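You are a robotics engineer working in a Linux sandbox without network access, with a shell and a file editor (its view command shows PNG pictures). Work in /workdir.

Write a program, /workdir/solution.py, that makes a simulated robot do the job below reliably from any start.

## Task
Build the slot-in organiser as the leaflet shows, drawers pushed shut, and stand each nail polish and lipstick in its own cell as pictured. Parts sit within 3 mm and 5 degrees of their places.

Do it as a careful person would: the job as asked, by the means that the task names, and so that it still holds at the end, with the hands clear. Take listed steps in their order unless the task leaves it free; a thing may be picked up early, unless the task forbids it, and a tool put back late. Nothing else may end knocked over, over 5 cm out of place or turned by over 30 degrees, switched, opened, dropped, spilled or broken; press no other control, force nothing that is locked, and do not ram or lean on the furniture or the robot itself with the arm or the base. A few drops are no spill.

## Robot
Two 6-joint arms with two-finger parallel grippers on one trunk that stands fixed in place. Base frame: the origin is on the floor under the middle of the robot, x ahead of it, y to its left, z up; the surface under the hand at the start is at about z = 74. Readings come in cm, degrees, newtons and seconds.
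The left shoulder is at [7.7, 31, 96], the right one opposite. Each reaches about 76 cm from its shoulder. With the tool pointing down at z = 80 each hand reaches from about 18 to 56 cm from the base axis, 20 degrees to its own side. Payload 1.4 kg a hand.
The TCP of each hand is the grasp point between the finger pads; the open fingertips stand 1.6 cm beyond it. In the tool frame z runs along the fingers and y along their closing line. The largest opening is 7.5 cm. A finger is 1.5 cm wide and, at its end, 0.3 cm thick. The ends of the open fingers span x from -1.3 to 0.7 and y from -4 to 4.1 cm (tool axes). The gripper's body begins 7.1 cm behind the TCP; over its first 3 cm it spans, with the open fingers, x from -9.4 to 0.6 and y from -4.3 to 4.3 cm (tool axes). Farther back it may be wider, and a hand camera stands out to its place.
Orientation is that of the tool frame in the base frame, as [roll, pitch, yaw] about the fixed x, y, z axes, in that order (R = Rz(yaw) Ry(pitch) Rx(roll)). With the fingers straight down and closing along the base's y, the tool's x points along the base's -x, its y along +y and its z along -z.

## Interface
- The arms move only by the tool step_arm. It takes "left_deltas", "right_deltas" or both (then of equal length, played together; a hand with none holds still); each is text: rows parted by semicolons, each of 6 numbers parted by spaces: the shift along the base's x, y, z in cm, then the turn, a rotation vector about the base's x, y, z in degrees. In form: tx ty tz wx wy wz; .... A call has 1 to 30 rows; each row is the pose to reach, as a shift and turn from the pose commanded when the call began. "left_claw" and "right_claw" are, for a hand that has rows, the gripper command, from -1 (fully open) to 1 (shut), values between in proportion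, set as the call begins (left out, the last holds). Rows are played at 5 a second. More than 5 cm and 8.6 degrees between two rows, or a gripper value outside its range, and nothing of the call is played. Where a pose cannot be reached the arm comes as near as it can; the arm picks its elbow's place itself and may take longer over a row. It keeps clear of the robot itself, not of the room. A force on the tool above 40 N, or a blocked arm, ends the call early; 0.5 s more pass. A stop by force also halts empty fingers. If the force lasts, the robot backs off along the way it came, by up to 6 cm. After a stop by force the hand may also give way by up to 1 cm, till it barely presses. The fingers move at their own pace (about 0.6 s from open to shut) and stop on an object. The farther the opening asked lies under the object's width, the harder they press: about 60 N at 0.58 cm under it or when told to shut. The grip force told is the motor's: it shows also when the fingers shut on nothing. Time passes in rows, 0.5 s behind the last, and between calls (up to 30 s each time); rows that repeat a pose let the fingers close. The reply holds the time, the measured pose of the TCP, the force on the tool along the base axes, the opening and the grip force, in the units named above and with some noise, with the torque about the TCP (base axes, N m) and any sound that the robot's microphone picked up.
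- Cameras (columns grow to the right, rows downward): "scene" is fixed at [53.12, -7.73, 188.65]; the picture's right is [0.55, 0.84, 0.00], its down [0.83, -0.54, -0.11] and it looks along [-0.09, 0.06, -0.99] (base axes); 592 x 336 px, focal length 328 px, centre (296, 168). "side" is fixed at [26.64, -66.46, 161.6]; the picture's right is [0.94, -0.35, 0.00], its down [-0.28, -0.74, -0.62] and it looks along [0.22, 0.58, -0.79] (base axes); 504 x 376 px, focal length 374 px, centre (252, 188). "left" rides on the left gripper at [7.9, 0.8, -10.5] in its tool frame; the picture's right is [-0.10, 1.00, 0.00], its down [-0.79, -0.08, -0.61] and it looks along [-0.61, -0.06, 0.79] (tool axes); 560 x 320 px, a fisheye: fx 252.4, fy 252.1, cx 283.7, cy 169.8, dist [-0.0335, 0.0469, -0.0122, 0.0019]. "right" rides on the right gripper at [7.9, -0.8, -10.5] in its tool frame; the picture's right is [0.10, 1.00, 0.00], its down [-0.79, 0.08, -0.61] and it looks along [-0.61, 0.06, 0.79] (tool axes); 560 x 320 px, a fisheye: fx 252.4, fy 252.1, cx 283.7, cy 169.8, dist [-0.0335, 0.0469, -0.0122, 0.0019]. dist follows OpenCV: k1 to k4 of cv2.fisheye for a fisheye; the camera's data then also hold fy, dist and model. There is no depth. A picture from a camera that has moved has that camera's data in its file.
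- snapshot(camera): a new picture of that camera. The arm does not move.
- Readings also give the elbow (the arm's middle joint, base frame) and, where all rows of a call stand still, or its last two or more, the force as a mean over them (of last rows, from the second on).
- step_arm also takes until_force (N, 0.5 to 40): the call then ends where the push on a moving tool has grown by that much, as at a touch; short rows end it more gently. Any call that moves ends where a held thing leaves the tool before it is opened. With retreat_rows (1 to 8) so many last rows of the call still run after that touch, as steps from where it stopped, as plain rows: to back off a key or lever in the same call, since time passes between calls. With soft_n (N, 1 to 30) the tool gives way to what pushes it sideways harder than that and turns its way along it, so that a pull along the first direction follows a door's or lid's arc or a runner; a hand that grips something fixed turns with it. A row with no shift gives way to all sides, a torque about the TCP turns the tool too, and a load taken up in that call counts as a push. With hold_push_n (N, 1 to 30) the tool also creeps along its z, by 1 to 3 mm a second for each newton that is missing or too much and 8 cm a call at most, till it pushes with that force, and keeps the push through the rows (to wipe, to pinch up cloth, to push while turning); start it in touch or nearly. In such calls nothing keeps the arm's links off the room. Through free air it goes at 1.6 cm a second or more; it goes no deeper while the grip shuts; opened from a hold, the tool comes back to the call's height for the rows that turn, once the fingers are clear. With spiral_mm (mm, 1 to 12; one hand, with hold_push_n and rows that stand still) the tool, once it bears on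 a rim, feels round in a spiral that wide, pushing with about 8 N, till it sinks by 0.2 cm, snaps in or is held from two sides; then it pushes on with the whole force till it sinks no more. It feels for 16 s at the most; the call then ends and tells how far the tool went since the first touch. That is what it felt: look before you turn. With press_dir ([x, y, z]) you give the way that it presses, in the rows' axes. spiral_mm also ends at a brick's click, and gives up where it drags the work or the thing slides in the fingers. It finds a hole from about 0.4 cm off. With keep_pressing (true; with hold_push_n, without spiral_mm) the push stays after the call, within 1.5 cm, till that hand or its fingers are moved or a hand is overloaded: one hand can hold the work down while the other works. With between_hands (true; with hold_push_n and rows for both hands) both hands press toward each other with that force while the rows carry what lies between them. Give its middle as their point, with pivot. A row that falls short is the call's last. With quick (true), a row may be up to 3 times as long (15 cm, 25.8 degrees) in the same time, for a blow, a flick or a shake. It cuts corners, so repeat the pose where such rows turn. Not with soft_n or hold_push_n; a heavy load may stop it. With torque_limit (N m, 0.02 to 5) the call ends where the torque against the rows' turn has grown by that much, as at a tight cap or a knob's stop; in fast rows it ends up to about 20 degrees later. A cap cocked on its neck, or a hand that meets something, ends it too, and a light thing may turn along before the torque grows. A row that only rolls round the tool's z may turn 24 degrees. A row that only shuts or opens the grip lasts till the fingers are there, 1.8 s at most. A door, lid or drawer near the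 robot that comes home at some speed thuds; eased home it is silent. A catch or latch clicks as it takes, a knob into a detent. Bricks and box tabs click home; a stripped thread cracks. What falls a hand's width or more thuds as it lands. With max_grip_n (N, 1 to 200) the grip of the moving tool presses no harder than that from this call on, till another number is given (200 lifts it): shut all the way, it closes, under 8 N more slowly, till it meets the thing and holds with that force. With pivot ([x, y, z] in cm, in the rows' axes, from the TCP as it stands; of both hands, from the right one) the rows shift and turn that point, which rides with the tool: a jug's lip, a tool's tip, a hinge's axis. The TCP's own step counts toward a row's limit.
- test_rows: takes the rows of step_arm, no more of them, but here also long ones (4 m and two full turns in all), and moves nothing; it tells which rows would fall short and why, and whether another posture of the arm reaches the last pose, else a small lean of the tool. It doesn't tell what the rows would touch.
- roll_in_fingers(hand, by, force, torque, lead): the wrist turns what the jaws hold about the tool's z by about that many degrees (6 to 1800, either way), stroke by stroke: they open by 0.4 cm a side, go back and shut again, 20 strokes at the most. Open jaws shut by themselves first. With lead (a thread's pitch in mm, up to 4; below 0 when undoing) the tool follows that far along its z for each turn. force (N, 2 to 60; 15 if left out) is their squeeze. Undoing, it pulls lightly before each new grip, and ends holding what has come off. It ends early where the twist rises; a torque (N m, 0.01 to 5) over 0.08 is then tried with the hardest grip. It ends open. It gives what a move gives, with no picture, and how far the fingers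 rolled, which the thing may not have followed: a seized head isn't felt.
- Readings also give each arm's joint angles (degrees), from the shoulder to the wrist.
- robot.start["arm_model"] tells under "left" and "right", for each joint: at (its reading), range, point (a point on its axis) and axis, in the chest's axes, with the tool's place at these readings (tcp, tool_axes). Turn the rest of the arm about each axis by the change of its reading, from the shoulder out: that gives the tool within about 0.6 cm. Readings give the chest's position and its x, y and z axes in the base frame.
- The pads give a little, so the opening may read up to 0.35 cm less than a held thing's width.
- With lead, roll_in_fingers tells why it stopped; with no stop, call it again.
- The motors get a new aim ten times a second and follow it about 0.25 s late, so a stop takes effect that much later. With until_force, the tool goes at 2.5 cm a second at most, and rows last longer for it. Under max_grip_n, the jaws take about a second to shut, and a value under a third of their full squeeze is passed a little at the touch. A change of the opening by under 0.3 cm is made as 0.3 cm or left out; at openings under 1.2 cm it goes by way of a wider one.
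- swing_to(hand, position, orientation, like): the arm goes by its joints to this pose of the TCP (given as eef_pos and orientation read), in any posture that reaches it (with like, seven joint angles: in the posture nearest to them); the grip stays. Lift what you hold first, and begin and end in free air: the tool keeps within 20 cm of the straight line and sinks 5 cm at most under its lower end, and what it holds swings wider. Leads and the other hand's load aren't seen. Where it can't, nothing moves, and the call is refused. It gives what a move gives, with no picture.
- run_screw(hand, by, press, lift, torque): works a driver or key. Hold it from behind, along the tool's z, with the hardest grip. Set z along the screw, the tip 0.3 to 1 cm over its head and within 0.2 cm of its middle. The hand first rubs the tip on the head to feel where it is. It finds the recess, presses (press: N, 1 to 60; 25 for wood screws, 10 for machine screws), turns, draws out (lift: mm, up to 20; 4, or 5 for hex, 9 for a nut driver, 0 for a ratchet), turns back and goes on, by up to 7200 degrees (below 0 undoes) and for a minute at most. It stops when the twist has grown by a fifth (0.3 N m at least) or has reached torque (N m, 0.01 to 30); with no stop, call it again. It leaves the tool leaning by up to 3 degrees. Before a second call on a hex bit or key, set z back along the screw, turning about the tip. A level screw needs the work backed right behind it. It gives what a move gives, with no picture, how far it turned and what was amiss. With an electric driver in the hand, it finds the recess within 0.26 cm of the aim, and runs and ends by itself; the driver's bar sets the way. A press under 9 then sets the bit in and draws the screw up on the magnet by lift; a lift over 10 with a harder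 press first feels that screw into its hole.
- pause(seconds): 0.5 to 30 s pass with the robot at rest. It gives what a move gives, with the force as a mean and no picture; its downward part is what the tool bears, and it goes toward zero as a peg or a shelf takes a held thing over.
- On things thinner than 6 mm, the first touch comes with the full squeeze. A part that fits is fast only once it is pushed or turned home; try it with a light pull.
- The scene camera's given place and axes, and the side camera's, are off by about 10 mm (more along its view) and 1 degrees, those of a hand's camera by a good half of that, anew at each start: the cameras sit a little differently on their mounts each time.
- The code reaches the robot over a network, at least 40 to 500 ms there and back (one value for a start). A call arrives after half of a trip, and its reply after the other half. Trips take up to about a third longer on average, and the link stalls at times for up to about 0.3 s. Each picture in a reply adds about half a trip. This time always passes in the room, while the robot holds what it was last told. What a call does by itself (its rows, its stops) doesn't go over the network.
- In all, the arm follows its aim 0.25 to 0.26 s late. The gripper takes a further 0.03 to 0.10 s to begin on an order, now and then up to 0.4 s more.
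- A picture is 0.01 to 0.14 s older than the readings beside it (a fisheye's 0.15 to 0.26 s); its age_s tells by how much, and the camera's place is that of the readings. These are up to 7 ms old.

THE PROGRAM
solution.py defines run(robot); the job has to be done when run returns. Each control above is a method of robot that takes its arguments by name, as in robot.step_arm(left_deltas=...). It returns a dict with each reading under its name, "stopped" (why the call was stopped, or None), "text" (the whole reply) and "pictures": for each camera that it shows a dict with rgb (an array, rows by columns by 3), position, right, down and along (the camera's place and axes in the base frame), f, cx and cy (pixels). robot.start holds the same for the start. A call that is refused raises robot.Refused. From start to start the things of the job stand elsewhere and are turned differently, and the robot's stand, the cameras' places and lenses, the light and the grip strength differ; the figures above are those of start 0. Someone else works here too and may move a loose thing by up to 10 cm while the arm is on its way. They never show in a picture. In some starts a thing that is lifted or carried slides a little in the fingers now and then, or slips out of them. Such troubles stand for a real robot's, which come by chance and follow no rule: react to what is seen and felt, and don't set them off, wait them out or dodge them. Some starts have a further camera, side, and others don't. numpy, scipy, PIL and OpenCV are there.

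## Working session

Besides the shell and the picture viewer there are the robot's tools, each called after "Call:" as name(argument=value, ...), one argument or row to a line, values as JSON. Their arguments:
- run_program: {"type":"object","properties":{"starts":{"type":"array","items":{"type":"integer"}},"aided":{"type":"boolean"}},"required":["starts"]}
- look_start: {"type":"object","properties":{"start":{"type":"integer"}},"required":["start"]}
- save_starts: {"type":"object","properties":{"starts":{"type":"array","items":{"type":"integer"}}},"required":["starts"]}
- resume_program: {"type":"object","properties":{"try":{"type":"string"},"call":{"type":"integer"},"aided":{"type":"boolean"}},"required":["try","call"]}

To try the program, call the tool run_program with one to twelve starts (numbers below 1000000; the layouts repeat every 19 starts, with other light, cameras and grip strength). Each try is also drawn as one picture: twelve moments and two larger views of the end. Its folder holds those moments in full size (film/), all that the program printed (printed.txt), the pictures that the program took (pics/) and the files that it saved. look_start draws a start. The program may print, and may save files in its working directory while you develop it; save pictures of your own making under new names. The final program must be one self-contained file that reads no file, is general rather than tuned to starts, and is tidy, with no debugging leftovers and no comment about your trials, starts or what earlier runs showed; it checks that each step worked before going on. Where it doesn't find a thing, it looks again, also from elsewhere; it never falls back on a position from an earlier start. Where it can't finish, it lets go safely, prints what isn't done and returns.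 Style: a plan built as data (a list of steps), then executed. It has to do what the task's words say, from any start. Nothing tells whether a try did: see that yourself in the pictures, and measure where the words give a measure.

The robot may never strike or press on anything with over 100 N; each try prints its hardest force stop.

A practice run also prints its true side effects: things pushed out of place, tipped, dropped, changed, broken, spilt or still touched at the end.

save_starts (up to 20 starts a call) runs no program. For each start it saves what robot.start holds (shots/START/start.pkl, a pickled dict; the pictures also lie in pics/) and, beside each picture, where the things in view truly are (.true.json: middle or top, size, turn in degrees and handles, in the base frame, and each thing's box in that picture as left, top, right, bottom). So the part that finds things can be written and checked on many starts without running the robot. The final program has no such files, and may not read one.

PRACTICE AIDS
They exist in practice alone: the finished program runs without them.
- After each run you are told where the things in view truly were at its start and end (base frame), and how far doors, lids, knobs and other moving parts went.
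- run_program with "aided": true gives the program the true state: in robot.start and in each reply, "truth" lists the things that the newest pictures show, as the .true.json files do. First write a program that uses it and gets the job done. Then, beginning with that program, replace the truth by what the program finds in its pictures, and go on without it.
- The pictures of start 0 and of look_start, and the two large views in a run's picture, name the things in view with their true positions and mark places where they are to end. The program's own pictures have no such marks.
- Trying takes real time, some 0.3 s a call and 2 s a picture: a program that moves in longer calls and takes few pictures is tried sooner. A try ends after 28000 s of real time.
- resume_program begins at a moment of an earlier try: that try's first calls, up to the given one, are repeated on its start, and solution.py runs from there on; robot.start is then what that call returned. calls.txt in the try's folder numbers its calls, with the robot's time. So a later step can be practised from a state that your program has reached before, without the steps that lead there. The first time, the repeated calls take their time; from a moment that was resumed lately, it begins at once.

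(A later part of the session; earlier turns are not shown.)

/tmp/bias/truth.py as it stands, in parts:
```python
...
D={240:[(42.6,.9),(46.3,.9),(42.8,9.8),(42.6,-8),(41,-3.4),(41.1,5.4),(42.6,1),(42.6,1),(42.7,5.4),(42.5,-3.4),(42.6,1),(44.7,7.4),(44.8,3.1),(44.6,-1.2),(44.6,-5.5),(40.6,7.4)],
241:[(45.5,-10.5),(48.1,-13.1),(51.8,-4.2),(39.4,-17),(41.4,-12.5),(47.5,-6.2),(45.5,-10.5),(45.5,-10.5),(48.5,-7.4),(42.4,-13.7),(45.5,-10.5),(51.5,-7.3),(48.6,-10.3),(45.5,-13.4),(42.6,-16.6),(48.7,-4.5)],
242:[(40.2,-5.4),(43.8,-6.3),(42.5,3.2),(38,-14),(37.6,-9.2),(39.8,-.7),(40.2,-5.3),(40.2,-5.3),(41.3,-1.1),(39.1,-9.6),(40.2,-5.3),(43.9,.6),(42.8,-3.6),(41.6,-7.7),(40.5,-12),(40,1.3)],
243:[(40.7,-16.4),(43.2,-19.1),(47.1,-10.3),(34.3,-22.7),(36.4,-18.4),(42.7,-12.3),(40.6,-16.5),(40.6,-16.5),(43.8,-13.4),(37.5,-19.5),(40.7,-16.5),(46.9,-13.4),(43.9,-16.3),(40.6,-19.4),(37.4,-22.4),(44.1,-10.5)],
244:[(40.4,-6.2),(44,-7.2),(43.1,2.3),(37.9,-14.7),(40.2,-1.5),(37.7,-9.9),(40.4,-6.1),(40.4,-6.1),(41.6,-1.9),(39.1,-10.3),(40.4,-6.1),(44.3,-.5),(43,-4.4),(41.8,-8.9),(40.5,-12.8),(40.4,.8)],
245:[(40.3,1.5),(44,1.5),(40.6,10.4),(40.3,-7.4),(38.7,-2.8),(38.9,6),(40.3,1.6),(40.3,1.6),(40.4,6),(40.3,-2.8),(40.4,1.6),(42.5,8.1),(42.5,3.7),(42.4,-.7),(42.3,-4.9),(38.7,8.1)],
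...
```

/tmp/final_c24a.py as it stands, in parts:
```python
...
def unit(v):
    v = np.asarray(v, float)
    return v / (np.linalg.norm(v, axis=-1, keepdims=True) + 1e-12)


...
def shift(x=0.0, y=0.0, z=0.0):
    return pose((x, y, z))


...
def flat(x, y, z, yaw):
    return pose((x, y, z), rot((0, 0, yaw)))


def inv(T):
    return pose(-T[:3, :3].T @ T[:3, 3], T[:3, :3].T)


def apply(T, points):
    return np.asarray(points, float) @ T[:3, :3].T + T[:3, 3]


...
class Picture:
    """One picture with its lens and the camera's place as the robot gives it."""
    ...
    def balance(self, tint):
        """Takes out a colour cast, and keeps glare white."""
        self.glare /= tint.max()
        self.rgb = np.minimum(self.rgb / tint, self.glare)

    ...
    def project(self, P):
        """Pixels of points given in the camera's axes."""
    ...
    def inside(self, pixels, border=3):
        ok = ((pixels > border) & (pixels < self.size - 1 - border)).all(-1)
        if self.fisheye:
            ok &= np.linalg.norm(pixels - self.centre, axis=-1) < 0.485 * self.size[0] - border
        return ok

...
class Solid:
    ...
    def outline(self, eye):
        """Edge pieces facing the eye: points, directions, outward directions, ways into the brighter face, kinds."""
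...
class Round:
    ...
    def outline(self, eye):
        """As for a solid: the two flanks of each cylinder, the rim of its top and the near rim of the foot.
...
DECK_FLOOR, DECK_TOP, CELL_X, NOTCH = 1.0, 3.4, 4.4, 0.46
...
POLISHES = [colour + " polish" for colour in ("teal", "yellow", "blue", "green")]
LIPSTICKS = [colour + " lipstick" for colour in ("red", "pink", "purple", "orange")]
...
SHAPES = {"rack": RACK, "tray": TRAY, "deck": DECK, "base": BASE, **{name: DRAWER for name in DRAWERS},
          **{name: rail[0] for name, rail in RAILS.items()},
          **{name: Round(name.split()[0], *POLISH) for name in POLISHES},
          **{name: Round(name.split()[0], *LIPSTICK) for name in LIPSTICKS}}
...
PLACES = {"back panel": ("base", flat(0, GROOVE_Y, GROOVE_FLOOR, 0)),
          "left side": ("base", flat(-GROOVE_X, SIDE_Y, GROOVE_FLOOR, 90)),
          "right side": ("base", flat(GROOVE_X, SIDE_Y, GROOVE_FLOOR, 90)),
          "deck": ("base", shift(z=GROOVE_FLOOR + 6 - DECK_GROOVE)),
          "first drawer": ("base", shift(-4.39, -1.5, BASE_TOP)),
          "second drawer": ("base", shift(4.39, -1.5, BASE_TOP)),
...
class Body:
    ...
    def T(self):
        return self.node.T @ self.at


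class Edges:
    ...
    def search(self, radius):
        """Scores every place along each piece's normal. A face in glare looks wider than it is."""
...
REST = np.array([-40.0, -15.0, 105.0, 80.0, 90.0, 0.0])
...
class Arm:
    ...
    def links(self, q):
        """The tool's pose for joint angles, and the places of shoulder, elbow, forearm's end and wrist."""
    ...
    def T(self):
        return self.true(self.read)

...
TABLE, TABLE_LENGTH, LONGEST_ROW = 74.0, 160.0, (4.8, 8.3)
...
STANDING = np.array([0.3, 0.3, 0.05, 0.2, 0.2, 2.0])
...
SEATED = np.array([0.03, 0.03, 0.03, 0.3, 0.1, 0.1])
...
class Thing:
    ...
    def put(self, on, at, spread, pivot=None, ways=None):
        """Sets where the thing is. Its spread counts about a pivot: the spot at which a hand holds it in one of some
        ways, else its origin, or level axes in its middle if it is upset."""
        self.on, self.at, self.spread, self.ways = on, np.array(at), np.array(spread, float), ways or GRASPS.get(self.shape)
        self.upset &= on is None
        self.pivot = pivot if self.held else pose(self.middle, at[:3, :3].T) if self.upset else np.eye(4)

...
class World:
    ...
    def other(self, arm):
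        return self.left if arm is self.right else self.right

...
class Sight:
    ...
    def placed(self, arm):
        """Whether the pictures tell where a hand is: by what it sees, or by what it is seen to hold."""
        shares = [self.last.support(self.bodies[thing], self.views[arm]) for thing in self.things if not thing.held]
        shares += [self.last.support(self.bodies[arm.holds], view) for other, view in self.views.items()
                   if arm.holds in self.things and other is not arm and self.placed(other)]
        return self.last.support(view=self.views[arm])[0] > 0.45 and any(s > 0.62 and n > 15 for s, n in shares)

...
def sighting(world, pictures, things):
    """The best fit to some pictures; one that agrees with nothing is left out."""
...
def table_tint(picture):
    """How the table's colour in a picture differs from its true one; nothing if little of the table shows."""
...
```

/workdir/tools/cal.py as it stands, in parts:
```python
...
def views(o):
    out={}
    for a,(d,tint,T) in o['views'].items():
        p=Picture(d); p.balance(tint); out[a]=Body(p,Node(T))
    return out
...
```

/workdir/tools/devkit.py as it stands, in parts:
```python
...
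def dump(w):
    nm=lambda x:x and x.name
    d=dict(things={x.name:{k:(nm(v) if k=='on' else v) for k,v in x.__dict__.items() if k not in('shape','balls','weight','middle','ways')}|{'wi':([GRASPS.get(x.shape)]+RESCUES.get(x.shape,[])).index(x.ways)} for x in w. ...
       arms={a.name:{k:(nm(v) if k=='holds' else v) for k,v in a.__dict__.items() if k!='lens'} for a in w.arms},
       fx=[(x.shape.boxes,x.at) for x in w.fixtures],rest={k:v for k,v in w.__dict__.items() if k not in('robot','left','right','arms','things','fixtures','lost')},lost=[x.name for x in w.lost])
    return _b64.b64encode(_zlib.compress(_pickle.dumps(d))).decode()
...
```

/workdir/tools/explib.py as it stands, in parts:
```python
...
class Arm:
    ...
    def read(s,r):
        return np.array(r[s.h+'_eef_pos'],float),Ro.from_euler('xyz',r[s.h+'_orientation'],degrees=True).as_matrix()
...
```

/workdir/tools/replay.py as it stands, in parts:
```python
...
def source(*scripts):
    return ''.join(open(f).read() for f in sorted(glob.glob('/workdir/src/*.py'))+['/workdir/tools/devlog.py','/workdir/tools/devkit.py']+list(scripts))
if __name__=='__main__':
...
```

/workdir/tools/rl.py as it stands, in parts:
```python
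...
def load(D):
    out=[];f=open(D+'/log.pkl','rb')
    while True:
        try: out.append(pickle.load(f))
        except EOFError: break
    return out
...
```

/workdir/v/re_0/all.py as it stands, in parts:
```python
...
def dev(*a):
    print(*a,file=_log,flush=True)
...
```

```bash
cd /workdir; mkdir -p /tmp/bias; sed -n '1,/^251:/p' /tmp/m067.py > /tmp/bias/truth.py; cat > /tmp/bias/lib.py <<'E'
import os; os.environ['OMP_NUM_THREADS']=os.environ['OPENBLAS_NUM_THREADS']='1'
import glob,json,pickle,sys
for _f in sorted(glob.glob('/workdir/src/*.py')): exec(compile(open(_f).read(),_f,'exec'))
cv2.setNumThreads(1)
exec(open('/tmp/bias/truth.py').read())
np.set_printoptions(precision=2,suppress=True,linewidth=190)
BOT=POLISHES+['red lipstick']
def truth(k):
    P=np.array(D[k],float); v=P[3]-P[2]; a=np.arctan2(v[1],v[0]); R=np.array([[np.cos(a),-np.sin(a)],[np.sin(a),np.cos(a)]])
    d=P[[6,7,8,9,10]].mean(0); return d,np.degrees(a),(P[11:]-d)@R
class Rb: pass
def world(k):
    r=Rb(); r.start=pickle.load(open('/workdir/shots/%d/start.pkl'%k,'rb')); w=World(r); d,yaw,L=truth(k)
    w['base'].put(None,flat(*d,TABLE,yaw),STANDING)
    for n,(p,at) in PLACES.items():
        if n not in LIPSTICKS[1:]: w[n].put(w[p],at,STANDING if n in BOT else SEATED)
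    return w
def getp(fn):
    d=json.load(open(fn[:-3]+'json')); d['rgb']=cv2.imread(fn)[:,:,::-1]; return Picture(d)
def files(k):
    return sorted(glob.glob('/workdir/runs/067_start%d/pics/*.png'%k),key=lambda f:int(os.path.basename(f).split('_')[0]))
def tints(k):
    out={}
    for fn in files(k)[:30]:
        cam=fn[:-4].split('_')[-1]
        if cam in('left','right') and not os.path.basename(fn).startswith('000'): out.setdefault(cam,[]).extend(table_tint(getp(fn)))
    return {c:np.median(v,0) for c,v in out.items() if len(v)}
E
cat > /tmp/bias/a.py <<'E'
exec(open('/tmp/bias/lib.py').read())
def job(k):
    out=[]; tt=tints(k); d,yaw,L=truth(k)
    for fn in files(k)[-38:]:
        cam=fn[:-4].split('_')[-1]
        if cam not in('left','right'): continue
        w=world(k); a=getattr(w,cam); o=w.other(a); o.read=o.links(REST)[0]
        p=getp(fn)
        if cam in tt: p.balance(tt[cam])
        a.read=p.T@inv(a.given_mount); a.opening=3.0
        P=apply(inv(p.T),w['deck'].centre)
        if P[2]<3 or not p.inside(p.project(P),10) or np.linalg.norm(P)>45: continue
        things=[w[n] for n in ['deck','base','long divider','left divider','right divider','middle divider']+BOT]
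        s=sighting(w,{a:p},things)
        if not s.placed(a) or s.alone[w['deck']][0]<0.7: continue
        Td=s.nodes[w['deck']].T; cam_d=inv(Td)@s.views[a].T
        est=np.array([(inv(Td)@s.nodes[w[n]].T)[:2,3] for n in BOT]); sup=np.array([s.alone[w[n]] for n in BOT])
        out.append(dict(k=k,fn=fn,cam=cam,T=cam_d,hand=inv(Td)@s.nodes[a].T,est=est,sup=sup,true=L,deck=s.alone[w['deck']]))
    return out
from multiprocessing import Pool
with Pool(os.cpu_count()) as p: R=sum(p.map(job,list(D)),[])
pickle.dump(R,open('/tmp/bias/R.pkl','wb')); print(len(R))
E
time python3 /tmp/bias/a.py
```

```text
263
real	1m53.850s
user	3m24.199s
sys	0m1.142s
```

```bash
cd /workdir; cat > /tmp/bias/b.py <<'E'
exec(open('/tmp/bias/lib.py').read())
R=pickle.load(open(sys.argv[1] if len(sys.argv)>1 else '/tmp/bias/R.pkl','rb')); rows=[]
for r in R:
    for i in range(5):
        if r['sup'][i,0]>0.5 and r['sup'][i,1]>15:
            v=r['T'][:3,3]-np.r_[r['true'][i],4.0]; u=unit(v[:2]); e=(r['est'][i]-r['true'][i])*10
            rows.append((r['k'],i,np.linalg.norm(v),np.degrees(np.arcsin(v[2]/np.linalg.norm(v))),np.degrees(np.arctan2(u[1],u[0])),e@u,e@(-u[1],u[0]),*e,*r['sup'][i]))
A=np.array(rows)
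for name,sel in (('polish',A[:,1]<4),('lipstick',A[:,1]==4)):
    print(name)
    for lo,hi in ((0,30),(30,40),(40,50),(50,60),(60,70),(70,91)):
        for d0,d1 in ((0,19),(19,26),(26,60)):
            m=sel&(A[:,3]>=lo)&(A[:,3]<hi)&(A[:,2]>=d0)&(A[:,2]<d1)
            if m.sum()>4: print('  el',lo,hi,'d',d0,d1,'n',m.sum(),'toward %.2f+-%.2f'%(A[m,5].mean(),A[m,5].std()),'across %.2f+-%.2f'%(A[m,6].mean(),A[m,6].std()))
print('mean over looks')
for k in D:
    print(k,' '.join('(%5.2f %5.2f)/%2d'%(*A[m,7:9].mean(0),m.sum()) if (m:=(A[:,0]==k)&(A[:,1]==i)).any() else '-' for i in range(5)))
E
python3 /tmp/bias/b.py
```

```text
polish
  el 0 30 d 19 26 n 32 toward -1.54+-0.55 across -0.25+-0.46
  el 0 30 d 26 60 n 16 toward 0.18+-1.37 across 0.03+-0.58
  el 30 40 d 19 26 n 53 toward -0.34+-0.78 across -0.04+-0.37
  el 30 40 d 26 60 n 186 toward -0.03+-0.84 across 0.08+-0.91
  el 40 50 d 0 19 n 13 toward -0.10+-1.11 across 0.13+-0.36
  el 40 50 d 19 26 n 83 toward -0.07+-0.93 across 0.20+-0.40
  el 40 50 d 26 60 n 80 toward -0.20+-0.72 across -0.08+-0.49
  el 50 60 d 0 19 n 12 toward -0.24+-0.83 across 0.07+-0.41
  el 50 60 d 19 26 n 35 toward -0.11+-0.77 across 0.20+-0.27
  el 50 60 d 26 60 n 27 toward -0.17+-0.57 across 0.21+-0.40
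  el 60 70 d 0 19 n 52 toward -0.18+-0.51 across -0.01+-0.41
  el 60 70 d 19 26 n 24 toward -0.30+-0.53 across 0.26+-0.36
  el 60 70 d 26 60 n 9 toward -0.24+-0.36 across 0.04+-0.20
  el 70 91 d 0 19 n 102 toward 0.20+-0.64 across 0.02+-0.36
  el 70 91 d 19 26 n 65 toward 0.12+-0.56 across -0.03+-0.36
  el 70 91 d 26 60 n 6 toward 0.24+-0.18 across 0.18+-0.41
lipstick
  el 0 30 d 19 26 n 10 toward 0.78+-1.50 across -0.17+-0.27
  el 0 30 d 26 60 n 11 toward -0.27+-1.00 across 0.27+-0.38
  el 30 40 d 19 26 n 8 toward 2.26+-0.33 across -0.13+-0.41
  el 30 40 d 26 60 n 51 toward 0.60+-1.26 across -0.12+-0.79
  el 40 50 d 0 19 n 8 toward 1.86+-0.42 across 0.13+-0.37
  el 40 50 d 19 26 n 19 toward 1.42+-0.38 across 0.03+-0.34
  el 40 50 d 26 60 n 14 toward 1.24+-0.49 across 0.12+-0.42
  el 50 60 d 0 19 n 11 toward 1.68+-0.33 across 0.01+-0.48
  el 50 60 d 19 26 n 14 toward 0.93+-0.33 across 0.36+-0.48
  el 50 60 d 26 60 n 5 toward 0.85+-0.38 across 0.19+-0.36
  el 60 70 d 0 19 n 22 toward 1.35+-0.29 across -0.07+-0.43
  el 60 70 d 19 26 n 14 toward 1.03+-0.31 across -0.33+-0.48
  el 70 91 d 0 19 n 14 toward 1.20+-0.34 across 0.11+-0.26
  el 70 91 d 19 26 n 7 toward 0.59+-0.24 across -0.14+-0.47
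mean over looks
240 (-0.70  0.25)/17 (-0.24 -0.11)/17 (-0.37  0.33)/20 (-0.42  0.58)/21 ( 0.43 -0.22)/20
241 (-0.81 -0.22)/18 (-0.70  0.75)/15 ( 0.48  0.19)/20 ( 0.15  0.12)/16 ( 0.71 -1.04)/26
242 ( 0.87  0.76)/16 ( 0.46  0.23)/25 ( 0.53  0.16)/23 (-0.32  0.08)/22 (-0.83  0.16)/17
243 ( 0.32  0.01)/27 ( 0.76  0.17)/23 ( 0.36 -0.47)/24 ( 0.05  0.34)/32 ( 0.78 -0.94)/27
244 ( 0.53  0.10)/13 ( 0.14  0.10)/20 (-0.07 -0.84)/14 (-0.34 -0.55)/17 ( 1.05 -0.52)/14
245 (-0.69  0.07)/12 (-0.49  0.08)/14 ( 0.24 -0.55)/14 ( 0.10 -0.41)/14 ( 0.40  0.57)/14
246 ( 0.88  0.72)/10 ( 0.68  0.24)/ 8 ( 1.23  0.03)/11 ( 0.95  0.30)/12 ( 1.48 -0.39)/15
247 ( 0.89 -0.28)/16 ( 0.58 -0.23)/13 ( 0.26  0.72)/10 ( 0.29  0.65)/16 ( 0.55  0.05)/16
248 (-0.38  0.13)/14 (-0.22 -0.19)/17 (-0.46  0.91)/11 ( 0.06  0.56)/16 ( 1.16 -1.28)/20
249 ( 1.16  0.54)/ 9 ( 0.12  0.03)/13 ( 0.47  0.01)/12 ( 0.71 -0.32)/12 ( 0.02  0.87)/10
250 (-0.10 -0.50)/21 ( 0.04  0.23)/21 ( 0.52 -0.32)/25 ( 0.53  0.42)/22 (-0.49  0.41)/20
251 (-0.35  0.02)/15 (-0.46  0.15)/12 (-0.07 -0.19)/10 (-0.28  0.44)/18 ( 0.71  0.34)/18
```

```bash
cd /workdir; cat > /tmp/bias/c.py <<'E'
import glob,re,numpy as np
np.set_printoptions(precision=2,suppress=True,linewidth=190)
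rows=[]
for d in sorted(glob.glob('/workdir/runs/06[03]_*/dev.txt')):
    name=None; seq=[]; strokes=0
    def flush():
        if name and len(seq)>=2: rows.append((d[-16:-8],name,strokes,seq[0],seq[1],seq[2:]))
    for l in open(d):
        if l.startswith('##'):
            flush(); m=re.search(r'fit_in (\w+ (polish|lipstick))',l); name=m and m.group(1); seq=[]; strokes=0
        elif 'misfit' in l: seq.append(np.array(l.split('[')[1].split(']')[0].split(),float))
        elif 'stroke spot' in l: strokes+=1
    flush()
for kind in ('polish','lipstick'):
    R=[r for r in rows if kind in r[1]]
    pre=np.array([r[3] for r in R]); post=np.array([r[4] for r in R])
    h=3.73 if kind=='lipstick' else 4.0
    cen=pre[:,:2]+h*np.radians(np.c_[pre[:,4],-pre[:,3]])
    n=lambda v:np.linalg.norm(v,axis=1)*10
    print(kind,len(R),'sets',np.bincount([r[2]//3 for r in R]))
    for lab,v in (('pre foot',pre[:,:2]),('pre centre',cen),('post',post[:,:2]),('post-prefoot',post[:,:2]-pre[:,:2]),('post-precentre',post[:,:2]-cen)):
        print('  ',lab,'mean',v.mean(0)*10,'sd',v.std(0)*10,'pct',np.percentile(n(v),[25,50,75,90,97]))
    print('   tilt',np.percentile(np.linalg.norm(pre[:,3:5],axis=1),[25,50,75,90,97]))
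    print('   >2.3',(n(post[:,:2])>2.3).mean(),'>1.8',(n(post[:,:2])>1.8).mean())
E
python3 /tmp/bias/c.py; sed -n '/Round/,+14p' src/80_strokes.py | head -60; grep -n "POLISH\|LIPSTICK\|Round" src/70_grasp.py src/80_strokes.py src/82_handling.py
```

```text
polish 97 sets [ 0 45 28 12  9  3]
   pre foot mean [-0.01  0.02] sd [0.75 0.63] pct [0.61 0.86 1.17 1.35 1.72]
   pre centre mean [ 0.08 -0.03] sd [0.64 0.62] pct [0.57 0.85 0.99 1.19 1.65]
   post mean [ 0.21 -0.  ] sd [1.32 0.74] pct [0.91 1.25 1.84 2.23 2.6 ]
   post-prefoot mean [ 0.22 -0.02] sd [1.36 0.42] pct [0.76 1.39 1.75 2.03 2.32]
   post-precentre mean [0.12 0.03] sd [1.19 0.45] pct [0.66 1.14 1.54 1.86 2.3 ]
   tilt [0.3  0.5  0.72 1.11 1.28]
   >2.3 0.07216494845360824 >1.8 0.30927835051546393
lipstick 98 sets [ 0 29 29 20 13  7]
   pre foot mean [ 0.23 -0.  ] sd [0.76 0.68] pct [0.57 0.91 1.14 1.47 1.98]
   pre centre mean [ 0.19 -0.01] sd [0.72 0.67] pct [0.6  0.85 1.22 1.55 1.79]
   post mean [ 0.03 -0.03] sd [1.5  0.78] pct [0.78 1.12 1.64 2.41 3.81]
   post-prefoot mean [-0.2  -0.03] sd [1.45 0.51] pct [0.4  0.82 1.56 2.11 3.32]
   post-precentre mean [-0.16 -0.02] sd [1.45 0.5 ] pct [0.38 0.72 1.49 2.14 2.77]
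   tilt [0.21 0.41 0.54 0.73 1.04]
   >2.3 0.12244897959183673 >1.8 0.21428571428571427
src/70_grasp.py:75:    **{SHAPES[name]: Grasps(SHAPES[name], along_top([0], 5.8), 1.48, 3.6, 0, ALL_ROUND) for name in POLISHES},
src/70_grasp.py:76:    **{SHAPES[name]: Grasps(SHAPES[name], along_top([0], 5.2), 2.2, 4.0, 0, ALL_ROUND) for name in LIPSTICKS}}
src/70_grasp.py:84:       for name in POLISHES},
src/70_grasp.py:85:    **{SHAPES[name]: [round_rescue(SHAPES[name], [1.4, 5.6], 2.2, 0.6)] for name in LIPSTICKS}}
src/80_strokes.py:110:           **{SHAPES[name]: bottle_strokes for name in POLISHES + LIPSTICKS}}
src/82_handling.py:174:    yaws = [0] if isinstance(thing.shape, Round) and tilt_of(stance) < 1 else range(0, 360, 30)
```

```bash
cd /workdir; cat > /tmp/bias/d.py <<'E'
exec(open('/tmp/bias/lib.py').read())
R=pickle.load(open('/tmp/bias/R.pkl','rb')); tiles=[]
def el(r,i): v=r['T'][:3,3]-np.r_[r['true'][i],4.0]; return np.degrees(np.arcsin(v[2]/np.linalg.norm(v))),np.linalg.norm(v)
for i,shape in ((4,SHAPES['red lipstick']),(1,SHAPES['yellow polish'])):
  used=set()
  for lo,hi in ((30,42),(42,52),(52,62),(62,90)):
    c=[r for r in R if lo<el(r,i)[0]<hi and r['sup'][i,1]>25 and r['k'] not in used]; r=min(c,key=lambda r:el(r,i)[1]); used.add(r['k'])
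    p=getp(r['fn']); T=shift(*r['true'][i],DECK_FLOOR); C=inv(r['T'])@T
    pts=shape.outline(inv(C)[:3,3])[0]; px=p.project(apply(C,pts)); c=((px.min(0)+px.max(0))/2).astype(int); h=int(np.ptp(px,axis=0).max()/2+8); s=390/(2*h)
    im=cv2.warpAffine(p.rgb[:,:,::-1].astype(np.uint8),np.array([[s,0,(h-c[0])*s],[0,s,(h-c[1])*s]]),(390,390),flags=cv2.INTER_CUBIC)
    for q in (px-c+h)*s: cv2.circle(im,(int(q[0]*16),int(q[1]*16)),14,(0,255,0),-1,cv2.LINE_AA,4)
    im=im[::-1,::-1].copy(); cv2.putText(im,'%d el%.0f d%.0f'%(r['k'],*el(r,i)),(4,14),0,.5,(0,255,255)); tiles.append(im)
cv2.imwrite('/workdir/v/lip.png',np.vstack([np.hstack(tiles[:4]),np.hstack(tiles[4:])]))
E
python3 /tmp/bias/d.py
```

```text
(no output)
```

View /workdir/v/lip.png

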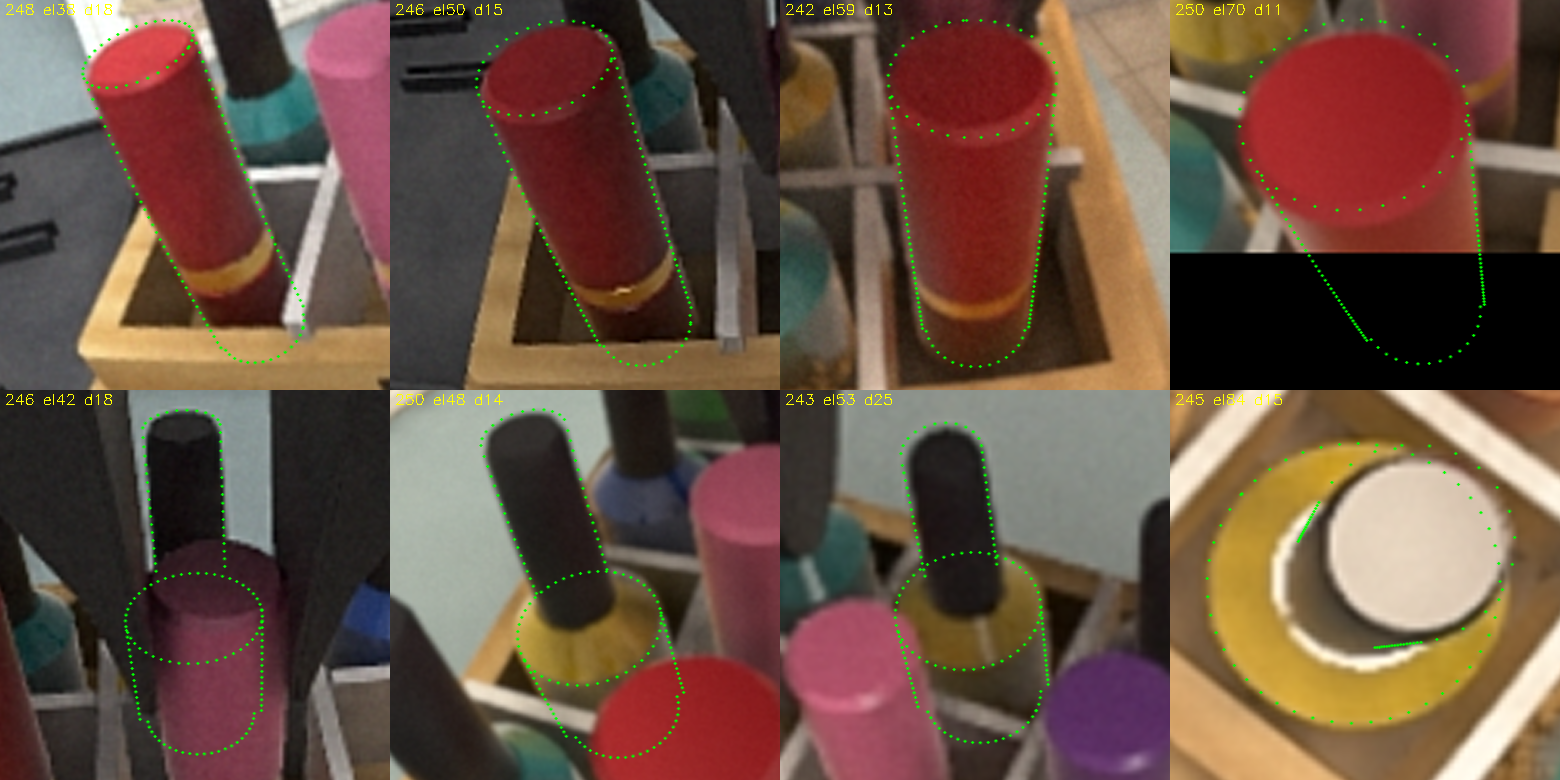

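```bash
cd /workdir; sed -n 1,30p src/80_strokes.py; sed -n '/^def bottle_strokes/,/^STROKES/p' src/80_strokes.py; sed -n 1,76p src/70_grasp.py; sed -n 106,128p src/50_arm.py; sed -n '/^def drawn_back/,/^$/p;/^def seize/,/^def park/p' src/82_handling.py src/72_motion.py | head -110
```

```text
# ----------------------------------------------------------------------------------------------
# How each part is worked into its place. Poses, pushes (N) and spots are in the axes of that place.
# ----------------------------------------------------------------------------------------------

# The part goes to a pose and pushes there at one of its spots, while it is shaken by so much along and about its
# axes; afterwards that spot has to lie under a height. The first stroke of each list is in free air and is lined up
# by sight.
Stroke = collections.namedtuple("Stroke", "at push spot rows shake under",
                                defaults=((0, 0, 0), (0, 0, 0), 5, (0, 0, 0, 0, 0, 0), np.inf))
JIGGLE = (0.05, 0.05, 0, 1, 0, 0.7)


def back_panel_strokes(end, face):
    """A lower corner finds the groove, slides to its end, and the rest of the edge follows it down."""
    corner = np.array([10.1 * end, 0.3 * face, 0])
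    tilted, pitched = about(corner, (-6 * face, 4 * end, 0)), about(corner, (0, 4 * end, 0))
    return [Stroke(shift(-0.45 * end, -0.3 * face, 1.5) @ tilted),
            Stroke(shift(-0.45 * end, -0.3 * face, 0.7) @ tilted, (0, 0, -1.2), corner),
            Stroke(shift(-0.45 * end, 0.15 * face, 0.4) @ tilted, (0, 0.8 * face, -1.2), corner, 8),
            Stroke(shift(-0.2 * end, 0, 0.1) @ pitched, (0.8 * end, 0, -1.2), corner, 6, under=0.55),
            Stroke(shift(0.1 * end, 0, 0) @ about(corner, (0, 2.6 * end, 0)), (1.0 * end, 0, -1.5), corner, 6),
            Stroke(shift(0.1 * end, 0, 0), (1.0 * end, 0, -3), (0, 0, 0), 12, (0, 0, 0, 2, 0, 1)),
            Stroke(np.eye(4), (0, 0, -5), (0, 0, 0), 10, (0.1, 0, 0, 1, 0, 0.5))]


def side_panel_strokes(end, face):
    """The panel's body finds the back panel's slot, sinks to its floor, and slides forward till its own slot drops
    over the back panel. It is shaken as it slides, so that it does not wedge."""
def bottle_strokes(end, face):
    """The bottle is pressed only once it is down: a push in free air would swing the soft wrist aside."""
    return [Stroke(shift(z=3.8)), Stroke(shift(z=0.6), rows=7), Stroke(shift(z=-0.05), rows=6),
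            Stroke(np.eye(4), (0, 0, -1.2), rows=3)]


STROKES = {BACK: back_panel_strokes, SIDE: side_panel_strokes, DECK: deck_strokes, LONG: long_divider_strokes,


# ----------------------------------------------------------------------------------------------
# Ways to hold each kind of part
# ----------------------------------------------------------------------------------------------


def grasp(at, yaw=0.0, lean=0.0, slant=0.0):
    """The tool's pose with the fingertips at a pose. At yaw 0 the fingers close along y; they lean in the plane
    of their pads and slant out of it."""
    return at @ turn(z=yaw) @ turn(x=slant) @ turn(y=lean) @ DOWN @ shift(z=-TIP)


def spot(point, facing=(0, 0, 0), cost=0.0):
    """A place for the fingertips, with its cost: the hand comes down along its z and closes along its y."""
    return pose(point, rot(facing)), cost


class Grasps:
    """The grasps of one kind of part at some spots; turns are those that leave the part alike. Fingers that slant turn
    the part as they shut, which may press its far edge down by no more than the dip. Grounded fingertips stand on
    their spot with their lowest corner."""

    def __init__(self, shape, spots, width, opening, slant=0, turns=(0,), ease=1.0, dip=np.inf, grounded=False, apart=5):
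        self.width, self.opening = width, opening
        bulk, fingers = (hand_balls(opening)[(hand_balls(opening)[:, 3] > 1) == big] for big in (True, False))
        rows = [(at @ shift(z=0.65 * grounded * abs(math.sin(lean * RAD))), flip, lean, cost + (lean / 18) ** 2)
                for at, cost in spots for flip in (0, 180)[:1 + (len(turns) < 3)] for lean in range(-40, 41, apart)]
        rows = [row for row in rows if gaps_to_boxes(moved(grasp(*row[:3]), bulk), np.eye(4), shape.boxes).min() > 0.6]
        slants = np.linspace(-slant, slant, 9 if slant else 1)
        self.spots, self.costs = np.array([row[0] for row in rows]), np.array([row[3] for row in rows])
        self.held = np.array([grasp(*row[:3]) for row in rows])
        self.taken = np.array([[grasp(*row[:3], angle) for angle in slants] for row in rows])
        gaps = [[gaps_to_boxes(moved(T, fingers), np.eye(4), shape.boxes).min() for T in row] for row in self.taken]
        dips = np.array([[-apply(T @ inv(held), corners(shape.hull))[:, 2].min() for T in row]
                         for held, row in zip(self.held, self.taken)])
        self.slant_costs = np.where(dips > dip, np.inf, (slants / 7) ** 2 / ease + 6 * ramp(np.array(gaps), 0.1, -0.4))
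        self.turns = np.array([turn(z=angle) for angle in turns])


def along_top(xs, z):
    return [spot((x, 0, z), cost=0.15 * abs(x)) for x in xs]


def flat_rescues(shape, xs, turns=(0,)):
    """A flat part is pinched across its height from either face, or by its faces from below or at an end."""
    length, thick, height = np.ptp(shape.hull, axis=0)
    edges = [spot((x, side * deep, height / 2), (90 * side, 0, 0), cost + 0.2 * (length / 2 - abs(x)))
             for x in xs for side in (-1, 1) for deep, cost in ((thick / 2, 1), (thick / 2 + 0.7, 0))]
    faces = [spot((x, 0, 1.1), (0, 180, 0)) for x in xs]
    faces += [spot((side * (length / 2 - 0.9), 0, height / 2), (0, 90 * side, 0)) for side in (-1, 1)]
    return [Grasps(shape, edges, height, min(OPEN, height + 1.6), 0, turns, grounded=True, apart=8),
            Grasps(shape, faces, thick, thick + 1.6, 12, turns, apart=10)]


def round_rescue(shape, heights, width, beyond):
    """A bottle is pinched from the side, with the fingertips a little beyond its axis."""
    spots = [spot((-side * beyond, 0, z), (0, 90 * side, 0)) for z in heights for side in (-1, 1)]
    return Grasps(shape, spots, width, width + 1.1, 0, range(0, 360, 10), grounded=True, apart=10)


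# The base is held by the lip outside a groove, with one finger in that groove.
LIPS = [spot((x, 5.04, GROOVE_FLOOR), cost=0.1 * abs(x)) for x in (-6, 0, 6)]
LIPS += [spot((x, y, GROOVE_FLOOR), (0, 0, 90), 0.6) for x in (-10.24, 10.24) for y in (-2.5, 1)]
BOTH_WAYS, ALL_ROUND = (0, 180), range(0, 360, 15)
GRASPS = {
    BACK: Grasps(BACK, along_top((-6, -3, 0, 3, 6), 4.0), 0.6, 3.0, 12, BOTH_WAYS),
    SIDE: Grasps(SIDE, along_top((-2.5, 0, 1.2), 4.0), 0.6, 3.0, 12),
    LONG: Grasps(LONG, along_top((-6.5, -2.2, 2.2, 6.5), 1.8), 0.4, 2.5, 12, BOTH_WAYS),
    SHORT: Grasps(SHORT, along_top((-2.1, 2.1), 1.9), 0.4, 2.5, 12, BOTH_WAYS),
    DECK: Grasps(DECK, [spot((x, -4.3, 1.7), cost=0.4 * abs(x)) for x in (-2.2, 0, 2.2)], 0.8, 3.2, 36, ease=6, dip=1.7),
    DRAWER: Grasps(DRAWER, [spot((0, -3.17, 3.15))], 0.3, 2.8, 24, ease=3, dip=1.7),
    BASE: Grasps(BASE, LIPS, 1.6, 2.4, 8, grounded=True),
    RACK: Grasps(RACK, [spot((0, RAILS["middle divider"][2], TRAY_FLOOR))], 1.4, 2.5, 16),
    **{SHAPES[name]: Grasps(SHAPES[name], along_top([0], 5.8), 1.48, 3.6, 0, ALL_ROUND) for name in POLISHES},
    **{SHAPES[name]: Grasps(SHAPES[name], along_top([0], 5.2), 2.2, 4.0, 0, ALL_ROUND) for name in LIPSTICKS}}
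    def jacobian(self, q):
        """The shift (cm) and turn (degrees) of the tool for a degree of each joint, in the room's axes."""
        T, points = self.links(q)
        plane = rot((0, 0, self.side * q[0]))
        swing = plane @ rot((0, q[1] + q[2] + q[3] - 180, 0))[:, 0]
        axes = np.array([self.side * UP, *[plane[:, 1]] * 3, -self.side * swing, self.side * T[:3, 2]])
        levers = T[:3, 3] - np.array([self.foot, *points, points[3]])
        return np.vstack([np.cross(axes, levers).T * RAD, axes.T])

    def command(self, read, push, spot):
        """The pose to ask for so that the soft joints get to a reading against their friction, bear what the hand
        holds and push with a force (room axes) at a spot (tool axes)."""
        q = np.clip(self.solve(read)[0], *LIMITS.T)
        self.drag, self.joints = np.clip(self.drag + (q - self.joints) / 0.15, -1, 1), q
        forces = [(push, spot)]
        if self.holds:
            forces.append((self.holds.weight * UP, apply(self.holds.at, self.holds.middle)))
        J = self.jacobian(q)
        torque = sum(force @ J[:3] / RAD + np.cross(read[:3, :3] @ at, force) @ J[3:] for force, at in forces) / 100
        trimmed = self.solve(pose(self.trim) @ read)[0]
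        return self.links(np.clip(trimmed + FRICTION * self.drag + torque / STIFFNESS, *LIMITS.T))[0]

    def balls(self, T, opening):
def seize(world, thing, hold):
    """Shuts a hand on a thing, which it then holds."""
    arm, ways = hold.arm, hold.ways
    grip, at = hold.take @ ways.taken[hold.index, hold.slant], ways.spots[hold.index]
    press = 1.5 * (thing.upset and ways is not GRASPS[thing.shape])
    before = reach_for(world, arm, thing, ways, grip, (hold.take @ at)[:3, 2], press)
    miss = offset(thing.T @ grip, before) * (1, 0, 1, 0, 1, 0)
    thing.put(arm, inv(ways.held[hold.index] @ step(miss)), IN_HAND, at, ways)
    arm.holds = thing


def righted(world, arm):
    """A hand's pose at which the part that it holds leans no more than its rails allow, as far as there is room."""
    thing = arm.holds
    upright, most = flat(*thing.T[:3, 3], yaw_of(thing.T)), 1 - 4 / max(4, tilt_of(thing.T))
    poses = np.array([blend(thing.T, upright, share) for share in np.linspace(0, most, 7)]) @ inv(thing.at)
    room = world.room(poses, hand_balls(thing.ways.width))
    free = (arm.slack(shift(z=1.8) @ poses) > 0) & (room > min(0.8, room[0] - 0.1))
    return poses[np.cumprod(free[1:]).sum()]


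def pick(world, thing, hold):
    """Takes a thing and draws it clear of what it stood on or in. One that sticks is left there."""
    arm, seated, stood = hold.arm, thing.rides_on(world["base"]), (thing.on, thing.at, thing.spread)
    seize(world, thing, hold)
    start = righted(world, arm) if stood[0] is world["rack"] else arm.T
    if seated:
        withdraw(world, arm)
    else:
        lift = (3.6 if thing.centre[2] > TABLE + 7 else 1.8) * ((start @ thing.at @ thing.pivot)[:3, 2] + UP) / 2
        world.move(arm, [start, pose(lift) @ start], 0.5, 2.5)
    if (arm.aim - arm.read)[2, 3] > 0.7:
        world.move(arm, [start], 0.5)
        let_go(world, arm, *stood)
        thing.missed.append(hold.take @ hold.ways.taken[hold.index, hold.slant])
        raise Failed(f"the {thing.name} sticks")


def slipped(arm):
    """Whether what a hand is taken to hold has left its fingers."""
    return arm.holds is not None and arm.opening < arm.holds.ways.width * 0.4


def seat_of(world, thing):
    parent, at = PLACES[thing.name]
    return world[parent].T @ at


def way_out(thing):
    return np.array([0, -1.0, 0]) if thing.shape is DRAWER else UP


def withdraw(world, arm):
    """Draws a held part straight out of its place, to where its strokes begin."""
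    thing, seat = arm.holds, seat_of(world, arm.holds)
    back = np.abs(way_out(thing)) * (variants(thing.shape)[0][0].at - inv(seat) @ thing.T)[:3, 3]
    world.move(arm, [pose(seat[:3, :3] @ back) @ arm.T], 0.5)


def let_go(world, arm, on, at, spread):
    """Opens the fingers round what they hold, which now rests at a pose on something, and draws them back."""
    thing, ways, arm.holds = arm.holds, arm.holds.ways, None
    thing.put(on, at, spread)
    world.grip(arm, ways.width + 1.2)
    world.move(arm, [drawn_back(arm.T)], 0.8)


def drawn_back(T):
def drawn_back(T):
    return shift(z=0.7) @ T @ shift(z=-3.3)
    return shift(z=0.7) @ T @ shift(z=-3.3)



def parking_spots(world, thing, but=()):
```

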